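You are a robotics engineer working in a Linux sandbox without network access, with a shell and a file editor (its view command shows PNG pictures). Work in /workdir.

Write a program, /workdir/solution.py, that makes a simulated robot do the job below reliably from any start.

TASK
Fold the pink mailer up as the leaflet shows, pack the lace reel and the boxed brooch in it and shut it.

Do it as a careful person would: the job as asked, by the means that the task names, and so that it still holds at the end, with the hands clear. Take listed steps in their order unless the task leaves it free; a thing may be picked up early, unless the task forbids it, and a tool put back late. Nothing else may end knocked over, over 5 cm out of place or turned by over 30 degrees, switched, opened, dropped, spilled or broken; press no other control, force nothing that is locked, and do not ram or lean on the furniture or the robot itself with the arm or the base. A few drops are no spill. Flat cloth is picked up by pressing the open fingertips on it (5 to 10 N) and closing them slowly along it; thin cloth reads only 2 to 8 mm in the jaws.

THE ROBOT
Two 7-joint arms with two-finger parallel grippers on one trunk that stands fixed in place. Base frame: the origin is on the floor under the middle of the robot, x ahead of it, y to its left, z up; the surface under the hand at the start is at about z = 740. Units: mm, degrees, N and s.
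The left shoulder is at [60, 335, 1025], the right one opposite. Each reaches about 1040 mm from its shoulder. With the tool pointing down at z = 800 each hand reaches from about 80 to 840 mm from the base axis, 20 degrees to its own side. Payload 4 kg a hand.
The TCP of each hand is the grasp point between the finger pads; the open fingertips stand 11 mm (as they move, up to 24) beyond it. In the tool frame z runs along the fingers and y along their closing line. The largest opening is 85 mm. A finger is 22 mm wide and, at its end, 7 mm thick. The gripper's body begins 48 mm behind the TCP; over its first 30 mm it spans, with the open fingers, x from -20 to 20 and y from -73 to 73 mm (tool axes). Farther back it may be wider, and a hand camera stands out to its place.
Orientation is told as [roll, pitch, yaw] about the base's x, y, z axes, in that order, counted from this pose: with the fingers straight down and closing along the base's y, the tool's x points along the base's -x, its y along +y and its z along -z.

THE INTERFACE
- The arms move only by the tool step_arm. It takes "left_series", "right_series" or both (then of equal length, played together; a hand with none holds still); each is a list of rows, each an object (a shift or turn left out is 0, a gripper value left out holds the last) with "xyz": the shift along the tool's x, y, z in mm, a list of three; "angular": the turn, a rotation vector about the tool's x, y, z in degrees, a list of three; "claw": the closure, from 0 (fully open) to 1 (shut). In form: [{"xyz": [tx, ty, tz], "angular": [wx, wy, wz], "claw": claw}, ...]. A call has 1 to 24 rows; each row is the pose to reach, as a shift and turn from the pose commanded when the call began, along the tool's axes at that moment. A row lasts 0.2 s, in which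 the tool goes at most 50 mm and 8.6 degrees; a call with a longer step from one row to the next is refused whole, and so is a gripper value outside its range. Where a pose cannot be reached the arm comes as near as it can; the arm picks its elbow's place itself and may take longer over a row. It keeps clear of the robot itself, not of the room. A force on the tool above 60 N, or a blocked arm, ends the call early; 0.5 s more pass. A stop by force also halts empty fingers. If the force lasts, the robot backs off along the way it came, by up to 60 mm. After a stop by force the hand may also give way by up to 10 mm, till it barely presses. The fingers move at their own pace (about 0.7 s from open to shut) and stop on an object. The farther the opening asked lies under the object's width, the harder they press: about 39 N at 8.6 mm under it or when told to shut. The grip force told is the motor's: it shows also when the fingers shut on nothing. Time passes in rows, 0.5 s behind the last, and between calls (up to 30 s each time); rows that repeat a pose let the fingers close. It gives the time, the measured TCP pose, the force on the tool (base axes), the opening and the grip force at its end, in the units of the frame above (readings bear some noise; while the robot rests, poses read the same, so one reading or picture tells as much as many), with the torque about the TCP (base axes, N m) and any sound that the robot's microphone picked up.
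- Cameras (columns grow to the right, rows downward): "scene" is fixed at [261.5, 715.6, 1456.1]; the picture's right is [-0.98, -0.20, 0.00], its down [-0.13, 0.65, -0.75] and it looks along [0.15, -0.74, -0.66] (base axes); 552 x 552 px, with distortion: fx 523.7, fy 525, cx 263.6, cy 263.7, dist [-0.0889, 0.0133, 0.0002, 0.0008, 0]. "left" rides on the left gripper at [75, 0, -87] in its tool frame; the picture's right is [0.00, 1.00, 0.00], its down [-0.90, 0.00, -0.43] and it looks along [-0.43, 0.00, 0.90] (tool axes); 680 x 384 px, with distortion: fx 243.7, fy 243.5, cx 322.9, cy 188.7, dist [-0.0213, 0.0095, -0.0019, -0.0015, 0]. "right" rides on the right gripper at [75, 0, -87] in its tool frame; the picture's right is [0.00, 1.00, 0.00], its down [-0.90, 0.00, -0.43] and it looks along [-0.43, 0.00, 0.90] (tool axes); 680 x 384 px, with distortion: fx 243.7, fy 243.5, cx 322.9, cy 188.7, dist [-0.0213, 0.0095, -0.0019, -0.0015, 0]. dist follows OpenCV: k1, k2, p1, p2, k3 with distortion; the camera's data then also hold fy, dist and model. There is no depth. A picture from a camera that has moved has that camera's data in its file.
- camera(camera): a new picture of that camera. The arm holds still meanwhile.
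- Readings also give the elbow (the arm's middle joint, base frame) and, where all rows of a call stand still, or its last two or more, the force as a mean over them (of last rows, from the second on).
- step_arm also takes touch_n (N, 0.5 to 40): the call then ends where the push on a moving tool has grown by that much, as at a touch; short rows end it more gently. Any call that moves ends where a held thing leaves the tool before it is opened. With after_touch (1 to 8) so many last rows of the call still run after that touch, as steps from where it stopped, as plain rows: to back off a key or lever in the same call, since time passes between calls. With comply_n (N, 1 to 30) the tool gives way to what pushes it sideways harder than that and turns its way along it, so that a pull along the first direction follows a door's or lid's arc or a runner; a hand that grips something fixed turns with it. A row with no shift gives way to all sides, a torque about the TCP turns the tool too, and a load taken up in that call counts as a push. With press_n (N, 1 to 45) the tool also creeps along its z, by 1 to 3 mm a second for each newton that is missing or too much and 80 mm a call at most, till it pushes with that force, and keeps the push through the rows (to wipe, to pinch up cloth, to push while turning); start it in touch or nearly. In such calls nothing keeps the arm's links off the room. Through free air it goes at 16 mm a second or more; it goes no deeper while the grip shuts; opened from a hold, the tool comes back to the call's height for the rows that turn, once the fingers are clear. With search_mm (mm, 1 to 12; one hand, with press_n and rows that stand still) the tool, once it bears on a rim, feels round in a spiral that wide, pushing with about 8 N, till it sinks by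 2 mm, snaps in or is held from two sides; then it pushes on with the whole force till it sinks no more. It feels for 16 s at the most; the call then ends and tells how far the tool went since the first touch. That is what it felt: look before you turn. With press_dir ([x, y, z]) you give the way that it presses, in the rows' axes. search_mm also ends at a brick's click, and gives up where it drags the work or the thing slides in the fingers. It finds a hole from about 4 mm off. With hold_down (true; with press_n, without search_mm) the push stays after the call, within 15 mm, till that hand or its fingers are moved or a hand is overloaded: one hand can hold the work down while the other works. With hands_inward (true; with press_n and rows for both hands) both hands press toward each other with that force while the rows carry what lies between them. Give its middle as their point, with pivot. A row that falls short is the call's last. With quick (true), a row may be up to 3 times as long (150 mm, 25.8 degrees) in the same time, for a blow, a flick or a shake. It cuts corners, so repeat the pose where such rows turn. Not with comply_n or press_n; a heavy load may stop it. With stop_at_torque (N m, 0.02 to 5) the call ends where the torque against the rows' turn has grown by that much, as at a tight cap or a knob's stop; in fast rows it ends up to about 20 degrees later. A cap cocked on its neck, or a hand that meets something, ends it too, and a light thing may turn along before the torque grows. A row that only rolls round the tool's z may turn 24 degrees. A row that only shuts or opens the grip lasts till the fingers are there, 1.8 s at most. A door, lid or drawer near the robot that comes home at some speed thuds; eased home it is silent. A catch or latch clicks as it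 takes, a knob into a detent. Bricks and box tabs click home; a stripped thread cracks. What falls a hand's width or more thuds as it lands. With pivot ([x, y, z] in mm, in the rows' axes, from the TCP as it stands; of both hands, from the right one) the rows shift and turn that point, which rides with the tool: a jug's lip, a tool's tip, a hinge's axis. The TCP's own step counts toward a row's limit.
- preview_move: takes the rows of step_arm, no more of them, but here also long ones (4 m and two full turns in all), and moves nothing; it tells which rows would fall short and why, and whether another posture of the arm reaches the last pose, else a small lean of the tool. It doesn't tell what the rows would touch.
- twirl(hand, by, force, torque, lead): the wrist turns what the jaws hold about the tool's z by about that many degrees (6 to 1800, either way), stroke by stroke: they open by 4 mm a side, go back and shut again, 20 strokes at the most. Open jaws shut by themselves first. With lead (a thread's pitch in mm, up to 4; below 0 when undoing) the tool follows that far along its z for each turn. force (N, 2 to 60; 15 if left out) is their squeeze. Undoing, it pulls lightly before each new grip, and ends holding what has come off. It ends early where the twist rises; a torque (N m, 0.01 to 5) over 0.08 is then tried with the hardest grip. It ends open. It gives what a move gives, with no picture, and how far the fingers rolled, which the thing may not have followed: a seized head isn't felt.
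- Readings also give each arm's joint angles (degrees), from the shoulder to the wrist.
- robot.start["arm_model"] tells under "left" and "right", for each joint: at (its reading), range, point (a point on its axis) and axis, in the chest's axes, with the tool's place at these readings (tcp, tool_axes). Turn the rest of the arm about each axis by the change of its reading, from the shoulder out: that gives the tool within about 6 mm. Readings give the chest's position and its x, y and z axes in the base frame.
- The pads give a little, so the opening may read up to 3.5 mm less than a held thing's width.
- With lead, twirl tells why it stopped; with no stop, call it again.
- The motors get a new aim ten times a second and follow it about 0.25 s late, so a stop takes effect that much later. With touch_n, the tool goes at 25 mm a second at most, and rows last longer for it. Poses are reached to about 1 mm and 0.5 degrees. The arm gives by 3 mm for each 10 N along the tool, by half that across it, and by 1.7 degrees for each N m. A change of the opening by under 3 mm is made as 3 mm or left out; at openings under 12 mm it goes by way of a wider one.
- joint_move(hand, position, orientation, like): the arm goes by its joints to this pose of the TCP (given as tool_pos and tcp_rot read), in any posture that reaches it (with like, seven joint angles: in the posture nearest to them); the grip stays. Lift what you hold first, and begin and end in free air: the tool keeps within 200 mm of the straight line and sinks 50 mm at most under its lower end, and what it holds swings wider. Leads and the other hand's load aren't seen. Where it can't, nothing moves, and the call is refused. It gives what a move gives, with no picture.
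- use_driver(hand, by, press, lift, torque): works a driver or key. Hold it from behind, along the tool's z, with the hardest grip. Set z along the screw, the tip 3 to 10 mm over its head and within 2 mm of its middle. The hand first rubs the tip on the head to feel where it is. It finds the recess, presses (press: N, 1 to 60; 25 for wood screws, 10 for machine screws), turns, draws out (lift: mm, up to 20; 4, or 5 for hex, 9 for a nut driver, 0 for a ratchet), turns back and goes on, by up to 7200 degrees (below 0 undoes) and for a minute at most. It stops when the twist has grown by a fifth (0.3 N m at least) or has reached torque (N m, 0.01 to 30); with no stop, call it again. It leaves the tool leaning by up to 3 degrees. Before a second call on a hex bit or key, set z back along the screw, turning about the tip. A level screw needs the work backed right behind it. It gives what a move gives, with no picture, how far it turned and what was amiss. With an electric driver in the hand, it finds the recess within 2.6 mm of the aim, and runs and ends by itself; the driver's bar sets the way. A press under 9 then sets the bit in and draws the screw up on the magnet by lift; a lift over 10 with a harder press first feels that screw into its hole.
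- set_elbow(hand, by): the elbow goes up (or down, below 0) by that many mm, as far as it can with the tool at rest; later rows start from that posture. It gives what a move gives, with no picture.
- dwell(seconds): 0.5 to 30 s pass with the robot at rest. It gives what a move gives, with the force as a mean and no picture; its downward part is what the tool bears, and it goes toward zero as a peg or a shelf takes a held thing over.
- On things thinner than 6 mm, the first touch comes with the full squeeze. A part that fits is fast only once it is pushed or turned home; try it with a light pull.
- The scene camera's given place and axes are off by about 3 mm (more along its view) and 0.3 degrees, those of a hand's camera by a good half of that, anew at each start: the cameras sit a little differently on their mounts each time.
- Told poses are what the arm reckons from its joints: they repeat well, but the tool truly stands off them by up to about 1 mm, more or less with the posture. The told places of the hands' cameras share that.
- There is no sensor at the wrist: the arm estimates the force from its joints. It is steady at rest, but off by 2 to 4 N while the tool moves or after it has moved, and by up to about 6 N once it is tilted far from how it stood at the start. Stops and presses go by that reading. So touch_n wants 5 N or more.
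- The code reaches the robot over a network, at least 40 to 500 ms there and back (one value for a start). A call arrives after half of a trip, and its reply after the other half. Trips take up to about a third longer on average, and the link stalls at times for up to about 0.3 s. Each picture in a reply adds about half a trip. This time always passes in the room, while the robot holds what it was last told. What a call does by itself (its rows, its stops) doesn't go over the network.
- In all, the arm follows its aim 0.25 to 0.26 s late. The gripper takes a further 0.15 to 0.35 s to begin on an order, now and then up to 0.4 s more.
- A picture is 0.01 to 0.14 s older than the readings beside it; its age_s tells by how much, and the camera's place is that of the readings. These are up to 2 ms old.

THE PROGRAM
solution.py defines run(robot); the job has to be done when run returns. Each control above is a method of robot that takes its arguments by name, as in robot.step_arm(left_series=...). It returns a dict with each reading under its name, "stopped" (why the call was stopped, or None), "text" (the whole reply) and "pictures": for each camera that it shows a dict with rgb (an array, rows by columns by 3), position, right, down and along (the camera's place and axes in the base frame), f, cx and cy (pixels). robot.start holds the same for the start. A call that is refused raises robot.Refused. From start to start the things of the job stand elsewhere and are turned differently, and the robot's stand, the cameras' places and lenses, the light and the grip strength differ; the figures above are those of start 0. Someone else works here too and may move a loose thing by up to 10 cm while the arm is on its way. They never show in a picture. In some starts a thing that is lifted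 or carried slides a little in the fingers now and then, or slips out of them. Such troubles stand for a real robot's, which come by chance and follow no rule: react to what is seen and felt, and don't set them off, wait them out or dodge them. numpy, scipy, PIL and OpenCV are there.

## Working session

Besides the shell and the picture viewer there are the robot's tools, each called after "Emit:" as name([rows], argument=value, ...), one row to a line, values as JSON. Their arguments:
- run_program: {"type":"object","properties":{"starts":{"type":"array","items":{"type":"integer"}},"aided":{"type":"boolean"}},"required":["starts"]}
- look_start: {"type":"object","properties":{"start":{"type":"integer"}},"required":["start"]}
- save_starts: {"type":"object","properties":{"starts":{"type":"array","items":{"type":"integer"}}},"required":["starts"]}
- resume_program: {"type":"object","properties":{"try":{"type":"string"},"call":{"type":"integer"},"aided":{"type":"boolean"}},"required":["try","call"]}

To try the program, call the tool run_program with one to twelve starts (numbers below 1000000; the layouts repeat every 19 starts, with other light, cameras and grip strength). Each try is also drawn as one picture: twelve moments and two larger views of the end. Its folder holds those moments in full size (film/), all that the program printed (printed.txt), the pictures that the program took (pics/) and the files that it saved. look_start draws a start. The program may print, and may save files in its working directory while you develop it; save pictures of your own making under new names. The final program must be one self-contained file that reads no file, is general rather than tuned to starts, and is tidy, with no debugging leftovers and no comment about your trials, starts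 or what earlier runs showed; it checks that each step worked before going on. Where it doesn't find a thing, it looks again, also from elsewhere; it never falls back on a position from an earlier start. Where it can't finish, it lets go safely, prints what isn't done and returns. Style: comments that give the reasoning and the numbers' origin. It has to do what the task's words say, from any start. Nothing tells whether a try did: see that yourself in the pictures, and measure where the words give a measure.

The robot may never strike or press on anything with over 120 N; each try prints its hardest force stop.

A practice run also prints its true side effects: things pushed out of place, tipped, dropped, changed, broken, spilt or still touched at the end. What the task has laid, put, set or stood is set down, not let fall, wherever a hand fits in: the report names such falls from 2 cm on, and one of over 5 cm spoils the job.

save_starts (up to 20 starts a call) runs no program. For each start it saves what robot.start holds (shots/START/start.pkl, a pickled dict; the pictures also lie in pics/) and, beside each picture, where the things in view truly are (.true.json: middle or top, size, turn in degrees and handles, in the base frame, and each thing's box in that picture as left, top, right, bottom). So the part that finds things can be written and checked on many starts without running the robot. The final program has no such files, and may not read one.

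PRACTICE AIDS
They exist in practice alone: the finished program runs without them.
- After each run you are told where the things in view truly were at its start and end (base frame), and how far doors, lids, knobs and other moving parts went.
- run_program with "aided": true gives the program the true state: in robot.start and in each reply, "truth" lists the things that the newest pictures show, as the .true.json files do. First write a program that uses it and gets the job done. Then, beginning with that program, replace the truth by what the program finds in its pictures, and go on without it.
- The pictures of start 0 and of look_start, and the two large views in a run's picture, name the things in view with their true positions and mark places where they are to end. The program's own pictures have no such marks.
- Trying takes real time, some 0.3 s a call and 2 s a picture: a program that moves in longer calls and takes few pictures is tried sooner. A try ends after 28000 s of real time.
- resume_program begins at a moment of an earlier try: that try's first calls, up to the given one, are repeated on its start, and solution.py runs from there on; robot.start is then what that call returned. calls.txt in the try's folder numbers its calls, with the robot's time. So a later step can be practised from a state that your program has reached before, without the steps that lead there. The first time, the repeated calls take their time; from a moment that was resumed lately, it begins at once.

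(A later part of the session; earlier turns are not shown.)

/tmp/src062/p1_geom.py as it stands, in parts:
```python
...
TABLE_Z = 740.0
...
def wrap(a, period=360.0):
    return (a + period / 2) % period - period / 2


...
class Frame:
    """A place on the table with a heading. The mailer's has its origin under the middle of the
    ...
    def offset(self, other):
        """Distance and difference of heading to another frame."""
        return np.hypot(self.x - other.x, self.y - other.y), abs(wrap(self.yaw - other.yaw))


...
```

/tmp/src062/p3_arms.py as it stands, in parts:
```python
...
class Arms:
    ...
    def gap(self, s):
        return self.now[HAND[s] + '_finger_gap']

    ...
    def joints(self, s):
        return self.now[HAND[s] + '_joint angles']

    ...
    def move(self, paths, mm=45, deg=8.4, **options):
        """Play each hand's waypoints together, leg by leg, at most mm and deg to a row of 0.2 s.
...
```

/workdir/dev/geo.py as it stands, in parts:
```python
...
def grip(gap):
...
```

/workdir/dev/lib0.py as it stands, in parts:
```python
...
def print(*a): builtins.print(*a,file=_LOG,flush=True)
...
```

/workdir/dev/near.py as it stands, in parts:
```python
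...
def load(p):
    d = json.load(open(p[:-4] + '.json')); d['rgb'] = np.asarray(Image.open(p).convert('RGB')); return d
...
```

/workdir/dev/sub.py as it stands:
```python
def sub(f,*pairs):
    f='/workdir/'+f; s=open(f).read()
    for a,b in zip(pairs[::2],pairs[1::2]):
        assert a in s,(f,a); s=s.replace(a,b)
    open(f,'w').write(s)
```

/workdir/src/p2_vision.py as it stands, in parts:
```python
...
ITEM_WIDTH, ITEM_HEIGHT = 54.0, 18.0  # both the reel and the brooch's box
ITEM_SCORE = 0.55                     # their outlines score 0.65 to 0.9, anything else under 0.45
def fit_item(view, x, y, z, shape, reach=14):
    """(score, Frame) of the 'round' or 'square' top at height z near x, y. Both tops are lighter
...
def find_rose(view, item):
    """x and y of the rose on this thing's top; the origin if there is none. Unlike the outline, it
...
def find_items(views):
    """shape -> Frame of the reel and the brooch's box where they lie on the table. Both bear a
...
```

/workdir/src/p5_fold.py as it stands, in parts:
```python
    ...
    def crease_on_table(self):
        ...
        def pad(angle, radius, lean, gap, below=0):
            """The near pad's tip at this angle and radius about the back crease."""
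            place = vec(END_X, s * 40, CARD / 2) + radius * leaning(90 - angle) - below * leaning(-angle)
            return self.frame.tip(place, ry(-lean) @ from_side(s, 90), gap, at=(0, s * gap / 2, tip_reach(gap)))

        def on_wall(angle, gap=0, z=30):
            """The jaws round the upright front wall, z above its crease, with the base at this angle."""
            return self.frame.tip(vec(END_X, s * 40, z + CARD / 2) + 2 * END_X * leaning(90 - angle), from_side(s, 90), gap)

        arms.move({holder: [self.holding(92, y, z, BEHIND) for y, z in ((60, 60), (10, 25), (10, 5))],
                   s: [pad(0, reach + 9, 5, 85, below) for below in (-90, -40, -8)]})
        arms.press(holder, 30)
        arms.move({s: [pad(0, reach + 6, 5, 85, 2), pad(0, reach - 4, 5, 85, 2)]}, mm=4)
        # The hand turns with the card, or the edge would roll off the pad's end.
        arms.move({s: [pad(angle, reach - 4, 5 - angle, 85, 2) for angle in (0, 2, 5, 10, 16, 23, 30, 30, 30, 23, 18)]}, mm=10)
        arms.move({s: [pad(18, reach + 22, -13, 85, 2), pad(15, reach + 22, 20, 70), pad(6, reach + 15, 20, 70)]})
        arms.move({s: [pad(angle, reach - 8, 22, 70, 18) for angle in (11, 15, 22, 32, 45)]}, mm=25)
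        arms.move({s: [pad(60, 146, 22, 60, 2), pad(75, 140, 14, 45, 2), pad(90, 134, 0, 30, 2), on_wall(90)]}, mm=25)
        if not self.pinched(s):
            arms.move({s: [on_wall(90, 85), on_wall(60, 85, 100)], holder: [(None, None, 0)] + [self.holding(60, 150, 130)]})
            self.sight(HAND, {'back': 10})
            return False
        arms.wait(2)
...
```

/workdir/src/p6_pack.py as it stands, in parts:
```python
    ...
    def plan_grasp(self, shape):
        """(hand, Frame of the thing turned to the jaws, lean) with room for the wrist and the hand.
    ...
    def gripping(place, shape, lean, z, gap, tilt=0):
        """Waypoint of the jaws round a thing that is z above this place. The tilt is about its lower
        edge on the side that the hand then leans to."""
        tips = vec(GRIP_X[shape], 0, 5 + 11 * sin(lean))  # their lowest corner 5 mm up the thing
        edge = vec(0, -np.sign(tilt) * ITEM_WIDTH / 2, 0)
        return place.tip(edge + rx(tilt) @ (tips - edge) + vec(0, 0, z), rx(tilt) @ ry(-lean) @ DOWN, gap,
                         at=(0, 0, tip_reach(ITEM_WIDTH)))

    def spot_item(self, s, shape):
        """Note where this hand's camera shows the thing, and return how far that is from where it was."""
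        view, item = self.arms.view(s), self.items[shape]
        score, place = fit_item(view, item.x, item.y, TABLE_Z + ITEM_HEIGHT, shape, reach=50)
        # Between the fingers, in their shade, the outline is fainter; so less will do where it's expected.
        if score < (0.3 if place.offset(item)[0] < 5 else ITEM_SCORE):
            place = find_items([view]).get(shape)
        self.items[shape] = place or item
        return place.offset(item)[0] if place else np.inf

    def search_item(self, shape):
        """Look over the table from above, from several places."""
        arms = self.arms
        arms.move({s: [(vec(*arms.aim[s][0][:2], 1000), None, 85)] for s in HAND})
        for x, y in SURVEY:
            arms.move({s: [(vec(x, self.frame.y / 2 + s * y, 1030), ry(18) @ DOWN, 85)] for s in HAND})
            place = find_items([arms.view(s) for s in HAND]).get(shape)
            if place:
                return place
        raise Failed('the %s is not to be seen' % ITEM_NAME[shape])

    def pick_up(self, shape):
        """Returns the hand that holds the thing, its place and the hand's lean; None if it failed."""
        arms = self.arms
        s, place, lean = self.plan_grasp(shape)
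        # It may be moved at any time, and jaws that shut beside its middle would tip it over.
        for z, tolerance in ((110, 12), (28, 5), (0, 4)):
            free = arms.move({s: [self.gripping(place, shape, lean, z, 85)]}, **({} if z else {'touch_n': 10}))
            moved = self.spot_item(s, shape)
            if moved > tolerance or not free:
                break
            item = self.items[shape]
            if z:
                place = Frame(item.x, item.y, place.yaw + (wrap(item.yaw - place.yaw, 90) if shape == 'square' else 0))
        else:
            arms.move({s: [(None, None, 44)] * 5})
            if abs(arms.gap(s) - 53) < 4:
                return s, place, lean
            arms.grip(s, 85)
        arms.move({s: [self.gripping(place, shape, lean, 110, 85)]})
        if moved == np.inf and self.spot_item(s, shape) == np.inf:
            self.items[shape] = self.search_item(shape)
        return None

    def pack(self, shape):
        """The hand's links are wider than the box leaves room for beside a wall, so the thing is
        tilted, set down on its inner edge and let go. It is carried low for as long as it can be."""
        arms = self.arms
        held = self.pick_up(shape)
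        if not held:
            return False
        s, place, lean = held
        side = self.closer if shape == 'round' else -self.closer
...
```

```bash
cd /workdir && cat > /tmp/e.py <<'EOF'
exec(open('dev/sub.py').read())
s = open('src/p6_pack.py').read()
a, b = s.index('    def spot_item('), s.index('    def search_item(')
s = s[:a] + '''    def spot_item(self, s, shape):
        """Note where this hand's camera shows the thing. Returns the view, or None if it isn't there."""
        view, item = self.arms.view(s), self.items[shape]
        score, place = fit_item(view, item.x, item.y, TABLE_Z + ITEM_HEIGHT, shape, reach=50)
        place = place if score > ITEM_SCORE else find_items([view]).get(shape)
        self.items[shape] = place or self.search_item(shape)
        return view if place else None

''' + s[b:]
a, b = s.index('    def pick_up('), s.index('    def pack(')
s = s[:a] + '''    def pick_up(self, shape):
        """Returns the hand that holds the thing, its place and the hand's lean; None if it failed."""
        arms = self.arms
        s, planned, lean = self.plan_grasp(shape)
        arms.move({s: [self.gripping(planned, shape, lean, 110, 85)]})
        view, item = self.spot_item(s, shape), self.items[shape]
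        if not view or item.offset(planned)[0] > 12:
            return None
        place = Frame(item.x, item.y, planned.yaw + (wrap(item.yaw - planned.yaw, 90) if shape == 'square' else 0))
        # It may be moved at any time, and jaws that shut beside its middle would tip it over.
        rose = find_rose(view, item)
        if all(arms.move({s: [self.gripping(place, shape, lean, z, 85)]}, **options)
               and np.linalg.norm(find_rose(arms.view(s), item) - rose) < 4
               for z, options in ((28, {}), (0, {'touch_n': 10}))):
            arms.move({s: [(None, None, 44)] * 5})
            if abs(arms.gap(s) - 53) < 4:
                return s, place, lean
            arms.grip(s, 85)
        arms.move({s: [self.gripping(place, shape, lean, 110, 85)]})
        self.spot_item(s, shape)
        return None

''' + s[b:]
open('src/p6_pack.py', 'w').write(s)
EOF
python /tmp/e.py; cat dev/fake.py; cat dev/geo.py | head -60
```

```text
"""Kinematic dry run of the whole job: python dev/fake.py [layouts] [+extra.py] [-v]"""
import glob,json,sys,traceback,warnings
exec(open('/workdir/dev/kin.py').read())
exec(''.join(open(f).read() for f in sorted(glob.glob('/workdir/src/p*.py'))))
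np.set_printoptions(suppress=True,precision=0,linewidth=220)
EDGES=[230,280,180,330,380,280,330,330,280,230,330,330,280,330,380,330,230,230,280]
def truth(n):
    T={}
    for f in glob.glob(f'/workdir/shots/{n}/pics/*.true.json'):
        for t in json.load(open(f))['things']: T[t['name']]=t
    return T
def segdist(a,b,c,d):
    t=np.linspace(0,1,9)[:,None]; return np.linalg.norm((a+t*(b-a))[:,None]-(c+t*(d-c)),axis=2).min()
class Fake:
    class Refused(Exception): pass
    def __init__(s,n):
        S=pickle.load(open(f'/workdir/shots/{n}/start.pkl','rb')); s.K={h:Kin(h) for h in HAND.values()}
        s.q={h:np.radians(S[h+'_joint angles']) for h in s.K}; s.cmd={h:s.K[h].fk(s.q[h])[:2] for h in s.K}; s.g={h:85 for h in s.K}; s.t=0; s.rows=[]; s.jm=''; s.step=''
        s.start=dict(s.reply(),pictures={})
    def reply(s):
        o={'stopped':None,'text':'','heard':'click','time':s.t}
        for h in s.K:
            p,R,_,P=s.K[h].fk(s.q[h])
            o.update({h+'_tool_pos':p,h+'_tcp_rot':Rot.from_matrix(R@DOWN.T).as_euler('xyz',degrees=True),h+'_force':[0,0,0],h+'_finger_gap':s.g[h],h+'_finger_force':20,h+'_joint angles':np.degrees(s.q[h]),h+'_elbow':P[3]})
        return o
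    def note(s):
        fr=[f for f in traceback.extract_stack() if f.filename=='<string>' and f.name not in ('move','play','press','grip','release')][-1]
        r={'step':s.step,'line':'%s:%d'%(fr.name,fr.lineno)}
        for h in s.K:
            p,R,_,P=s.K[h].fk(s.q[h]); r[h]=(np.degrees(s.q[h]),P[3],P[5],p,np.linalg.norm(p-s.cmd[h][0])+3*np.degrees(Rot.from_matrix(R.T@s.cmd[h][1]).magnitude()),R)
        s.rows.append(r)
    def step_arm(s,left_series=None,right_series=None,**k):
        S={h:v for h,v in (('left',left_series),('right',right_series)) if v}; c0=dict(s.cmd)
        for i in range(len(list(S.values())[0])):
            for h,v in S.items():
                p,R=c0[h]; r=v[i]; new=(p+R@r['xyz'],R@Rot.from_rotvec(r['angular'],degrees=True).as_matrix())
                old=s.cmd[h]; rv=Rot.from_matrix(old[1].T@new[1]).as_rotvec()
                assert np.linalg.norm(new[0]-old[0])<=50 and np.degrees(np.linalg.norm(rv))<=8.6,'row too long'
                for f in (.5,1): s.q[h]=s.K[h].step(s.q[h],old[0]+f*(new[0]-old[0]),old[1]@Rot.from_rotvec(f*rv).as_matrix())
                s.cmd[h]=new
                if 'claw' in r: s.g[h]=85*(1-r['claw'])
            s.t+=.2; s.note()
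        s.t+=.8
        return s.reply()
    def dwell(s,seconds): s.t+=seconds; return s.reply()
    def joint_move(s,hand,position,orientation,like):
        q0=s.q[hand]; s.cmd[hand]=(vec(*position),Rot.from_euler('xyz',orientation,degrees=True).as_matrix()@DOWN)
        s.q[hand]=s.K[hand].step(np.radians(like),*s.cmd[hand],it=100); s.t+=15; s.jm+=' %s:%s%s'%(s.step[:9],hand[0],'!' if q0[5]>0 else ''); s.note(); return s.reply()
    def set_elbow(s,hand,by):
        K=s.K[hand]; q=s.q[hand]; z1=K.fk(q)[3][3][2]+by
        for _ in range(400):
            _,_,J,P=K.fk(q); nv=np.linalg.svd(J)[2][-1]*.02; dz=K.fk(q+nv)[3][3][2]-P[3][2]
            q2=K.step(q+nv*np.sign(dz*by),*s.cmd[hand]); z=K.fk(q2)[3][3][2]
            if (z-P[3][2])*np.sign(by)<.05 or (z-z1)*by>0: break
            q=q2
        s.q[hand]=q; s.t+=2; s.note(); return s.reply()
class Seen: pass
def install(job,n):
    T=truth(n); m=T['pink mailer']; blank=Frame(*m['centre'][:2],wrap(m['yaw']+90))
    items={k:Frame(*T[v]['centre'][:2],wrap(T[v]['yaw'],90) if k=='square' else 0) for k,v in ITEM_NAME.items()}
    G=globals(); job.arms.view=lambda s:None; job.tuck_shows=lambda *a:False
    G['find_blank']=lambda v:job.frame or blank; G['find_table_edge']=lambda v:vec(0,EDGES[n]); G['find_items']=lambda v:items
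    def sighting(v,frame,angles,free=None,sway=0):
        r=Seen(); r.frame,r.angles,r.support=frame,dict(angles),500; return r
    G['Sighting']=sighting; G['calibrate']=lambda v,f:(job.arms.mounts,f,900)
    G['fit_item']=lambda v,x,y,z,shape,reach=0:(1,Frame(x,y,items[shape].yaw))
    job.arms.gap=lambda s:{'hold_wing':6,'roll_side':9,'pick_up':53,'fold_wing':3}.get(traceback.extract_stack()[-2].name,3)
    Arms.miss=lambda self,s:0; Arms.settle=lambda self,s:self.strained.discard(s)
    if 'take_posture' in Arms.__dict__ and not hasattr(Arms,'_tp'):
        Arms._tp=Arms.take_posture
        def tp(self,s,w,j): self._tp(s,w,j); self.aim[s]=w[:2]
        Arms.take_posture=tp
def dry(n):
    r=Fake(n); job=Job(r); install(job,n); r.job=job; r.fail=''
    try:
        for f,_,_ in STEPS:
            r.step=f.__name__
            if not f(job): r.fail+=' !'+r.step
    except Exception as e: r.fail+=' %s: %r'%(r.step,e); r.tb=traceback.format_exc()
    return r
def report(n):
    r=dry(n); j=r.job; T=truth(n); y0=T['pink mailer']['centre'][1]; out='%d edge %d y0 %d lifter %d closer %d t%.0f%s'%(n,EDGES[n],y0,j.lifter,j.closer,r.t,r.fail+r.jm[20:])
    steps=list(dict.fromkeys(x['step'] for x in r.rows)); bad=[]
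    for st in steps:
        R=[x for x in r.rows if x['step']==st]; t=''
        for s,h in HAND.items():
            Q=np.array([x[h][0] for x in R]); E=np.array([x[h][1] for x in R]); W=np.array([x[h][2] for x in R]); M=np.array([x[h][4] for x in R]); lim=np.degrees(r.K[h].lim)
            mg=np.minimum(Q-lim[:,0],lim[:,1]-Q).min(0); ey=max((s*E[:,1]).max(),(s*W[:,1]).max()); wall=(780+s*y0)-ey
            u=''
            if (wall<WALL and (s==RIGHT or BOTH)) or VERB: u+=' wall%.0f'%wall
            mast=np.hypot(E[:,0]+46,E[:,1]).min()
            if mast<140: u+=' mast%.0f'%mast
            if E[:,2].min()<860 or VERB: u+=' ez%.0f'%E[:,2].min()
            if M.max()>2: u+=' MISS%.0f@%s'%(M.max(),R[M.argmax()]['line'])
            if mg.min()<3: u+=' lim%s'%(np.flatnonzero(mg<3)+1)
            if VERB: u+=' J%s'%Q[-1]
            if u: t+=' %s:%s'%(h[0],u)
        d=min(min(segdist(x['left'][a],x['left'][a+1] if a==1 else x['left'][3]-110*x['left'][5][:,2],x['right'][b],x['right'][b+1] if b==1 else x['right'][3]-110*x['right'][5][:,2]) for a in (1,2) for b in (1,2)) for x in R[::2])
        if d<115: t+=' ARMS%.0f'%d
        if t: bad.append(st+t)
    return out+''.join(('\n   ' if VERB else ' | ')+b for b in bad)
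VERB='-v' in sys.argv; BOTH='-b' in sys.argv; WALL=110
for a in sys.argv[1:]:
    if a[0]=='+': exec(open(a[1:]).read())
if __name__=='__main__':
    from multiprocessing import Pool
    ns=[int(a) for a in sys.argv[1:] if a.isdigit()] or range(19)
    for o in Pool().imap(report,ns): print(o)
import numpy as np, cv2
from scipy.spatial.transform import Rotation as Rot
from scipy.spatial import cKDTree
def V(*a): return np.array(a,float)
def boxpts(x,y,z,s=3.):
    g=[np.linspace(a,b,max(2,int(abs(b-a)/s)+1)) for a,b in (x,y,z)]
    P=np.stack(np.meshgrid(*g,indexing='ij'),-1)
    m=np.ones(P.shape[:3],bool); m[1:-1,1:-1,1:-1]=False
    return P[m]
def bar(a,b,r,hx):
    a,b=V(*a),V(*b); L=np.linalg.norm(b-a); u=(b-a)/L; n=V(-u[1],u[0])
    P=boxpts((-hx,hx),(-r*.7,L+r*.7),(-r,r)); yz=a+P[:,1:2]*u+P[:,2:3]*n
    return np.c_[P[:,0],yz]
def cyl(r,z0,z1):
    a,z=np.meshgrid(np.linspace(0,6.283,50),np.arange(z0,z1,5.)); return np.c_[r*np.cos(a.ravel()),r*np.sin(a.ravel()),z.ravel()]
def tipz(gap): return -32.7+np.sqrt(57.15**2-(gap/2-5.2+9.5)**2*0-(gap/2+0.0-5.0)**2*1.0) if False else 24-57.15*(np.cos(np.arcsin(4.5/57.15))-np.cos(np.arcsin((gap/2+4.5)/57.15)))*13/24.5
def grip(gap):
    g=gap/2; t=tipz(gap); P={'pad':[],'link':[]}
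    for s in (1,-1):
        m=V(1,s,1); k=g/42.5
        P['pad']+=[boxpts((-11,11),(g,g+7),(t-37,t),2)*m, boxpts((-11,11),(g+7,g+13),(t-39,t-6),2)*m]
        P['link']+=[bar((g+12,t-45),(g+24+3*k,t-47),6,14)*m, bar((g+24+3*k,t-47),(57+9*k**.5,-64-25*k),6,17)*m, bar((g+10,t-45),(13,-82),6,19)*m]
    P={k:np.vstack(v) for k,v in P.items()}
    P['palm']=np.vstack([boxpts((-20,20),(-22,22),(-70,-48)),boxpts((-20,20),(-42,42),(-100,-70))])
    P['body']=np.vstack([cyl(38,-215,-93),cyl(46,-355,-215)])
    P['block']=boxpts((-55,-30),(-18,18),(-125,-80))
    P['cam']=np.vstack([boxpts((66,101),(-15,15),(-117,-81)),boxpts((38,70),(-5,5),(-125,-102)),boxpts((38,82),(-45,45),(-180,-140),5)])
    return P
def mir(p): return [(x,-y) for x,y in p]
ear=[(54.5,79.8),(112,79.8),(111,103.5),(96.5,128),(58.5,128),(54.5,124)]
wing=[(116.5,72),(121,90),(131,105),(143,117),(157,127),(187,127),(206,72)]
PAN={'base':(None,None,None,[(-51.6,-83.2),(51.6,-83.2),(51.6,83.2),(-51.6,83.2)]),
 'fw':('base',(-51.6,0),(0,1),[(-113.5,-79.8),(-51.6,-79.8),(-51.6,79.8),(-113.5,79.8)]),
 'bw':('base',(51.6,0),(0,-1),[(114.8,-79.8),(51.6,-79.8),(51.6,79.8),(114.8,79.8)]),
 'l':('bw',(114.8,0),(0,-1),[(114.8,-72),(214.2,-72),(214.2,72),(114.8,72)]),
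 'tf':('l',(214.2,0),(0,-1),[(214.2,-69),(255,-69),(266,-64),(270.4,-53),(270.4,53),(266,64),(255,69),(214.2,69)])}
for n,s in (('l',1),('r',-1)):
    f=(lambda p:p) if s>0 else mir
    PAN[n+'be']=('bw',(0,s*79.8),(s,0),f(ear)); PAN[n+'fe']=('fw',(0,s*79.8),(s,0),f([(-x,y) for x,y in ear]))
    PAN[n+'lw']=('l',(0,s*72),(s,0),f(wing))
    PAN[n+'ow']=('base',(0,s*83.2),(s,0),f([(-53,83.2),(53,83.2),(53,146.3),(-53,146.3)]))
    PAN[n+'wt']=(n+'ow',(0,s*146.3),(s,0),f([(-49,146.3),(49,146.3),(49,153),(-49,153)]))
    PAN[n+'iw']=(n+'wt',(0,s*153),(s,0),f([(-48.5,153),(48.5,153),(46,214.5),(-46,214.5)]))
def xf(n,A):
    par,p,ax,_=PAN[n]
    if par is None: return np.eye(3),V(0,0,1.4)
    R,t=xf(par,A); Q=Rot.from_rotvec(V(*ax,0)*np.radians(A.get(n,0))).as_matrix(); p=V(*p,0)
    return R@Q, t+R@(p-Q@p)
def polydist(q,poly):
    poly=np.array(poly,float); a=poly; b=np.roll(poly,-1,0); d=b-a
    t=np.clip(((q[:,None]-a)*d).sum(-1)/(d*d).sum(-1),0,1); e=q[:,None]-a-t[...,None]*d
    cr=d[:,0]*(q[:,None,1]-a[:,1])-d[:,1]*(q[:,None,0]-a[:,0]); ins=(cr>=0).all(1)|(cr<=0).all(1)
    return np.where(ins,0,np.linalg.norm(e,axis=-1).min(1))
def world(p,R,gap): return {k:v@R.T+p for k,v in grip(gap).items()}
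def clear(p,R,gap,A,lim=8,skip=()):
    out=[]
    for k,W in world(p,R,gap).items():
        if W[:,2].min()<lim: out.append('%s-table %.0f'%(k,W[:,2].min()))
        for n in PAN:
            if n in skip: continue
```

```bash
cd /workdir && ls runs/066_start21/film runs/066_start7/film; cat runs/066_start21/calls.txt | sed -n 20,40p | cut -c1-200
```

```text
runs/066_start21/film:
00_0s.png
01_24s.png
02_37s.png
03_43s.png
04_53s.png
05_74s.png
06_87s.png
07_100s.png
08_114s.png
09_120s.png
10_137s.png
11_147s.png

runs/066_start7/film:
00_0s.png
01_0s.png
02_12s.png
03_12s.png
04_30s.png
05_30s.png
06_36s.png
07_36s.png
08_42s.png
09_42s.png
10_45s.png
11_45s.png
20 53.2 s camera
21 53.8 s camera
22 56.2 s step_arm
23 68.2 s joint_move
24 72.2 s step_arm
25 73.8 s step_arm
26 75.9 s step_arm
27 80.2 s step_arm
28 82.5 s step_arm
29 84.9 s step_arm
30 87.5 s step_arm
31 89.4 s step_arm
32 93.5 s step_arm
33 93.9 s camera
34 94.6 s camera
35 98.4 s step_arm
36 100.0 s step_arm
37 102.2 s step_arm
38 106.6 s step_arm
39 109.0 s step_arm
40 111.4 s step_arm
```

```bash
cd /workdir && python - <<'EOF'
import pickle, numpy as np
np.set_printoptions(suppress=True, precision=1, linewidth=200)
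J=pickle.load(open('runs/066_start21/joints.pkl','rb'))
for n,name,kw,o in J:
    if 24<=n<=27:
        print(n,name,[len(v) for k,v in kw.items() if 'series' in k], o['left_tool_pos'],o['left_tcp_rot'],o['left_force'],o['left_ft_torque'],o['left_finger_gap'], o['right_tool_pos'], o['right_force'])
        if n==26: print(kw['left_series'])
st=pickle.load(open('runs/066_start21/states.pkl','rb')); print(st['crease_back'][0], pickle.loads(st['crease_back'][1])['frame'])
EOF
```

```text
24 step_arm [14, 14] [237.6, -9.9, 763.9] [-4.9, 0.0, 87.8] [0.7, 1.1, 0.9] [-0.03, 0.08, -0.09] 85.1 [420.4, -77.9, 769.5] [-1.6, 2.6, 1.3]
25 step_arm [3] [237.3, -10.0, 763.9] [-4.9, -0.1, 88.3] [0.3, 1.8, 0.5] [-0.16, 0.0, -0.09] 85.1 [420.6, -78.6, 767.0] [-2.5, -2.9, 28.4]
26 step_arm [6] [247.0, -10.1, 754.3] [-4.4, 0.0, 87.9] [-8.4, 1.0, 5.2] [-0.1, 0.08, 0.07] 85.8 [420.7, -78.6, 766.9] [-2.7, -2.9, 30.4]
[{'xyz': [-1.4844167829086052e-16, -0.7056755555995476, 3.4078047363868476], 'angular': [0.0, 0.0, 0.0], 'claw': 0.0}, {'xyz': [-1.0868531058429276e-15, -1.411351111199077, 6.81560947277358], 'angular': [0.0, 0.0, 0.0], 'claw': 0.0}, {'xyz': [-1.2422336780376953e-15, -2.117026666798625, 10.223414209160428], 'angular': [0.0, 0.0, 0.0], 'claw': 0.0}, {'xyz': [-8.610633907593446e-16, -5.437675660437804, 10.513933351652623], 'angular': [0.0, 0.0, 0.0], 'claw': 0.0}, {'xyz': [5.193076186816471e-16, -8.758324654076953, 10.804452494144817], 'angular': [0.0, 0.0, 0.0], 'claw': 0.0}, {'xyz': [9.00477905959998e-16, -12.078973647716131, 11.094971636637013], 'angular': [0.0, 0.0, 0.0], 'claw': 0.0}]
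27 step_arm [17] [261.0, -10.1, 790.4] [13.2, 0.1, 88.1] [0.5, 1.1, 1.3] [0.02, -0.17, 0.19] 85.1 [421.5, -78.3, 766.8] [-2.6, -1.2, 29.2]
21 (318.3346903192265, -52.058660643695774, -1.983338362791988)
```

View /workdir/runs/066_start21/film/05_74s.png

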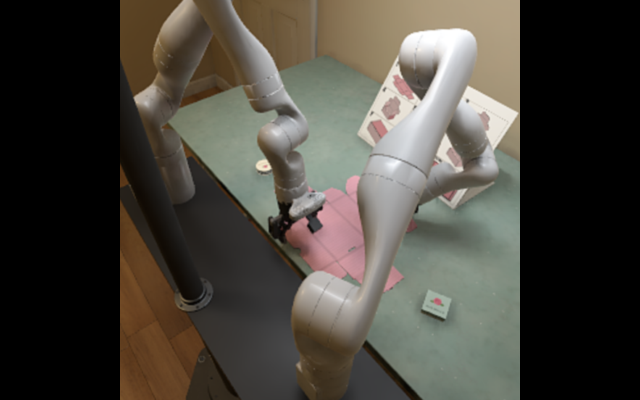

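```bash
cd /workdir && cat > /tmp/e.py <<'EOF'
exec(open('dev/sub.py').read())
sub('src/p5_fold.py',
"""        arms.move({s: [pad(0, reach + 6, 5, 85, 2), pad(0, reach - 4, 5, 85, 2)]}, mm=4)
""","""        arms.move({s: [pad(0, reach + 6, 3, 85, 1.5), pad(0, reach - 8, 3, 85, 1.5)]}, mm=4)
        arms.move({s: [pad(angle, reach - 8, 3 - angle, 85, 1.5) for angle in (0, 3)]}, mm=1.5)
""",
"""[pad(angle, reach - 4, 5 - angle, 85, 2) for angle in (0, 2, 5, 10, 16, 23, 30, 30, 30, 23, 18)]}, mm=10)""",
"""[pad(angle, reach - 7, 3 - angle, 85, 1.5) for angle in (5, 10, 16, 23, 30, 30, 30, 23, 18)]}, mm=10)""")
EOF
python /tmp/e.py; sed -i 's/for _ in range(8):\n            corners/&/' src/p4_job.py; python dev/build.py crease_back..move_in 066_start21
```

```text
resume 066_start21 call 21
['crease_back', 'fold_front', 'hold_back_wall', 'move_in']
```

Emit:
resume_program(try="066_start21", call=21, aided=true)

```text
start 21: the program ran to its end; ended at 152 s after 38 calls; force stops 0; side effects: none; picture: runs/067_start21/film.png
truly, at the start (base frame, mm): pink mailer middle [392.0, 73.0, 741.0], turned -138.0 degrees; lace reel middle [313.0, 259.0, 749.0], turned 170.0 degrees; pink mailer inside top [395.0, 70.0, 743.0], turned -138.0 degrees; boxed brooch middle [352.0, -366.0, 749.0], turned -66.0 degrees; pink mailer left inner wall middle [528.0, 197.0, 741.0], turned to -0.0 degrees (shut 90.0, open 0.0); pink mailer tuck flap middle [556.0, -106.0, 741.0], turned to -0.0 degrees (shut 90.0, open 0.0); pink mailer left wall top middle [503.0, 174.0, 741.0], turned to -0.0 degrees (shut 90.0, open 0.0); pink mailer right lid wing middle [433.0, -113.0, 741.0], turned to 0.0 degrees (shut 90.0, open 0.0); pink mailer left outer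 wall middle [477.0, 150.0, 741.0], turned to -0.0 degrees (shut 90.0, open 0.0); pink mailer left front ear middle [413.0, 202.0, 741.0], turned to -0.0 degrees (shut 90.0, open 0.0); pink mailer lid middle [503.0, -49.0, 741.0], turned to -0.0 degrees (shut 90.0, open 0.0); pink mailer left back ear middle [523.0, 82.0, 741.0], turned to 0.0 degrees (shut 90.0, open 0.0); pink mailer right back ear middle [372.0, -57.0, 741.0], turned to 0.0 degrees (shut 90.0, open 0.0); pink mailer front wall middle [337.0, 133.0, 741.0], turned to 0.0 degrees (shut 90.0, open 0.0); pink mailer back wall middle [449.0, 11.0, 741.0], turned to -0.0 degrees (shut 90.0, open 0.0); mailer leaflet middle [737.0, -5.0, 873.0], turned -94.0 degrees
truly, at the end (base frame, mm): pink mailer middle [315.0, -74.0, 749.0], turned -94.0 degrees; lace reel middle [313.0, 259.0, 749.0], turned 170.0 degrees; pink mailer inside top [319.0, -74.0, 750.0], turned -94.0 degrees; boxed brooch middle [352.0, -366.0, 749.0], turned -66.0 degrees; pink mailer right wall top middle [305.0, -224.0, 750.0], turned to 0.0 degrees (shut 90.0, open 0.0); pink mailer right inner wall middle [303.0, -257.0, 750.0], turned to 0.0 degrees (shut 90.0, open 0.0); pink mailer right back ear middle [389.0, -182.0, 742.0], turned to 0.5 degrees (shut 90.0, open 0.0); pink mailer right outer wall middle [307.0, -189.0, 749.0], turned to 0.9 degrees (shut 90.0, open 0.0); pink mailer right lid wing middle [472.0, -180.0, 742.0], turned to 0.3 degrees (shut 90.0, open 0.0); pink mailer right front ear middle [229.0, -171.0, 766.0], turned to 0.0 degrees (shut 90.0, open 0.0); pink mailer front wall middle [235.0, -69.0, 767.0], turned to 12.2 degrees (shut 90.0, open 0.0); pink mailer left front ear middle [242.0, 34.0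, 766.0], turned to -0.0 degrees (shut 90.0, open 0.0); pink mailer back wall middle [397.0, -79.0, 742.0], turned to 7.9 degrees (shut 90.0, open 0.0); pink mailer left outer wall middle [322.0, 41.0, 749.0], turned to 0.8 degrees (shut 90.0, open 0.0); pink mailer left wall top middle [325.0, 76.0, 750.0], turned to 0.0 degrees (shut 90.0, open 0.0); pink mailer left back ear middle [402.0, 23.0, 742.0], turned to 0.4 degrees (shut 90.0, open 0.0)
truly, parts that move: pink mailer left inner wall turns from 90 (shut) to 0 (open) degrees: -0 at the start, -0 to -0 on the way, 0 at the end; pink mailer tuck flap turns from 90 (shut) to 0 (open) degrees: -0 at the start, -0 to -0 on the way, -0 at the end; pink mailer left wall top turns from 90 (shut) to 0 (open) degrees: -0 at the start, -0 to 0.1 on the way, 0 at the end; pink mailer right lid wing turns from 90 (shut) to 0 (open) degrees: 0 at the start, 0 to 0.3 on the way, 0.3 at the end; pink mailer left outer wall turns from 90 (shut) to 0 (open) degrees: -0 at the start, -0 to 1.8 on the way, 0.8 at the end; pink mailer left front ear turns from 90 (shut) to 0 (open) degrees: -0 at the start, -0 to -0 on the way, -0 at the end; pink mailer lid turns from 90 (shut) to 0 (open) degrees: -0 at the start, -0 to 0.4 on the way, 0.4 at the end; pink mailer left back ear turns from 90 (shut) to 0 (open) degrees: 0 at the start, 0 to 0.4 on the way, 0.4 at the end
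FAILED crease_back
```

```bash
cd /workdir && dev/L 067
```

```text
/workdir/runs/067_start21
22 t56 bend_wrist:818 l F0,1,-2 e1 g0 [318 -53 -2 t0]   
23 t68 take_posture:615 l F2,1,0 e0 g0 J[  8  11 -39 102   7  70 132] r F0,3,0 e1 g0    
24 t72 crease_on_ta:869 l F1,1,0 e1 g85 r F1,2,0 e1 g0    
25 t73 crease_on_ta:871 r F-4,-2,27 e3 g0 z26.8 G24    
26 t76 crease_on_ta:872 l F-9,1,2 e7 g86 [319 -52 -2 t0]   
27 t78 crease_on_ta:873 l F-8,4,0 e7 g86 [320 -52 -3 t2] bw=2  
28 t82 crease_on_ta:875 l F1,0,0 e2 g85 [320 -52 -3 t0] bw=0  
29 t84 crease_on_ta:876 l F1,0,2 e1 g70    
30 t86 crease_on_ta:877 l F0,1,-1 e2 g70    
31 t89 crease_on_ta:878 l F2,2,0 e2 g0    
32 t91 crease_on_ta:879 l F2,2,0 e2 g0    
33 t95 crease_on_ta:880 l F1,1,-1 e1 g85 r F1,3,1 e7 g0 [317 -59 -3 t0]   
   sight [0.3 1.4 0.1] +- [0.2 0.2 0.1] n509 bw 0(0)
!! crease_back did not work
36 t100 crease_on_ta:869 l F1,1,1 e1 g85 r F1,4,2 e1 g0    
37 t101 crease_on_ta:871 r F-4,-2,28 e3 g0 z26.7 G24    
38 t104 crease_on_ta:872 l F-10,3,2 e7 g86 [318 -58 -3 t0]   
39 t106 crease_on_ta:873 l F-8,2,-1 e7 g86 [319 -57 -3 t2] bw=2  
40 t110 crease_on_ta:875 l F1,1,2 e2 g85 [319 -57 -4 t1]   
41 t112 crease_on_ta:876 l F0,0,1 e1 g70    
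42 t114 crease_on_ta:877 l F0,1,0 e1 g70 [319 -57 -3 t1]   
43 t117 crease_on_ta:878 l F1,1,1 e2 g0    
44 t119 crease_on_ta:879 l F1,2,2 e2 g0    
45 t123 crease_on_ta:880 l F2,2,-1 e1 g85 r F0,4,-1 e7 g0 [316 -65 -4 t1]   
   sight [0.6 1.5 0.4] +- [0.2 0.2 0.1] n416 bw 1(2)
!! crease_back did not work
48 t128 crease_on_ta:869 l F1,0,3 e2 g85 r F1,2,-1 e1 g0    
49 t129 crease_on_ta:871 r F-3,-5,29 e3 g0 z26.8 G24 [316 -65 -4 t2]   
50 t132 crease_on_ta:872 l F-11,3,1 e7 g86 [317 -64 -4 t1]   
51 t134 crease_on_ta:873 l F-8,3,1 e7 g86 [318 -64 -4 t3] fw=2  
52 t138 crease_on_ta:875 l F-4,2,4 e6 g85 [320 -64 -4 t17] bw=16 fw=5 low=2 row=2  
53 t140 crease_on_ta:876 l F0,2,3 e2 g70 [318 -63 -4 t5] bw=5 fw=1  
54 t142 crease_on_ta:877 l F-6,2,2 e4 g72 [327 -64 -4 t34] bw=34 fw=8  
55 t145 crease_on_ta:878 l F1,2,1 e2 g0 [318 -63 -4 t7] bw=7 fw=12  
56 t147 crease_on_ta:879 l F1,1,1 e1 g0    
57 t151 crease_on_ta:880 l F2,2,0 e1 g85 r F-2,3,0 e6 g0 [315 -74 -4 t8]   
   sight [0.5 1.4 0.3] +- [0.2 0.2 0.1] n342 bw -0(8)
!! crease_back did not work
Traceback (most recent call last):
<run_path>.Failed: crease_back
```

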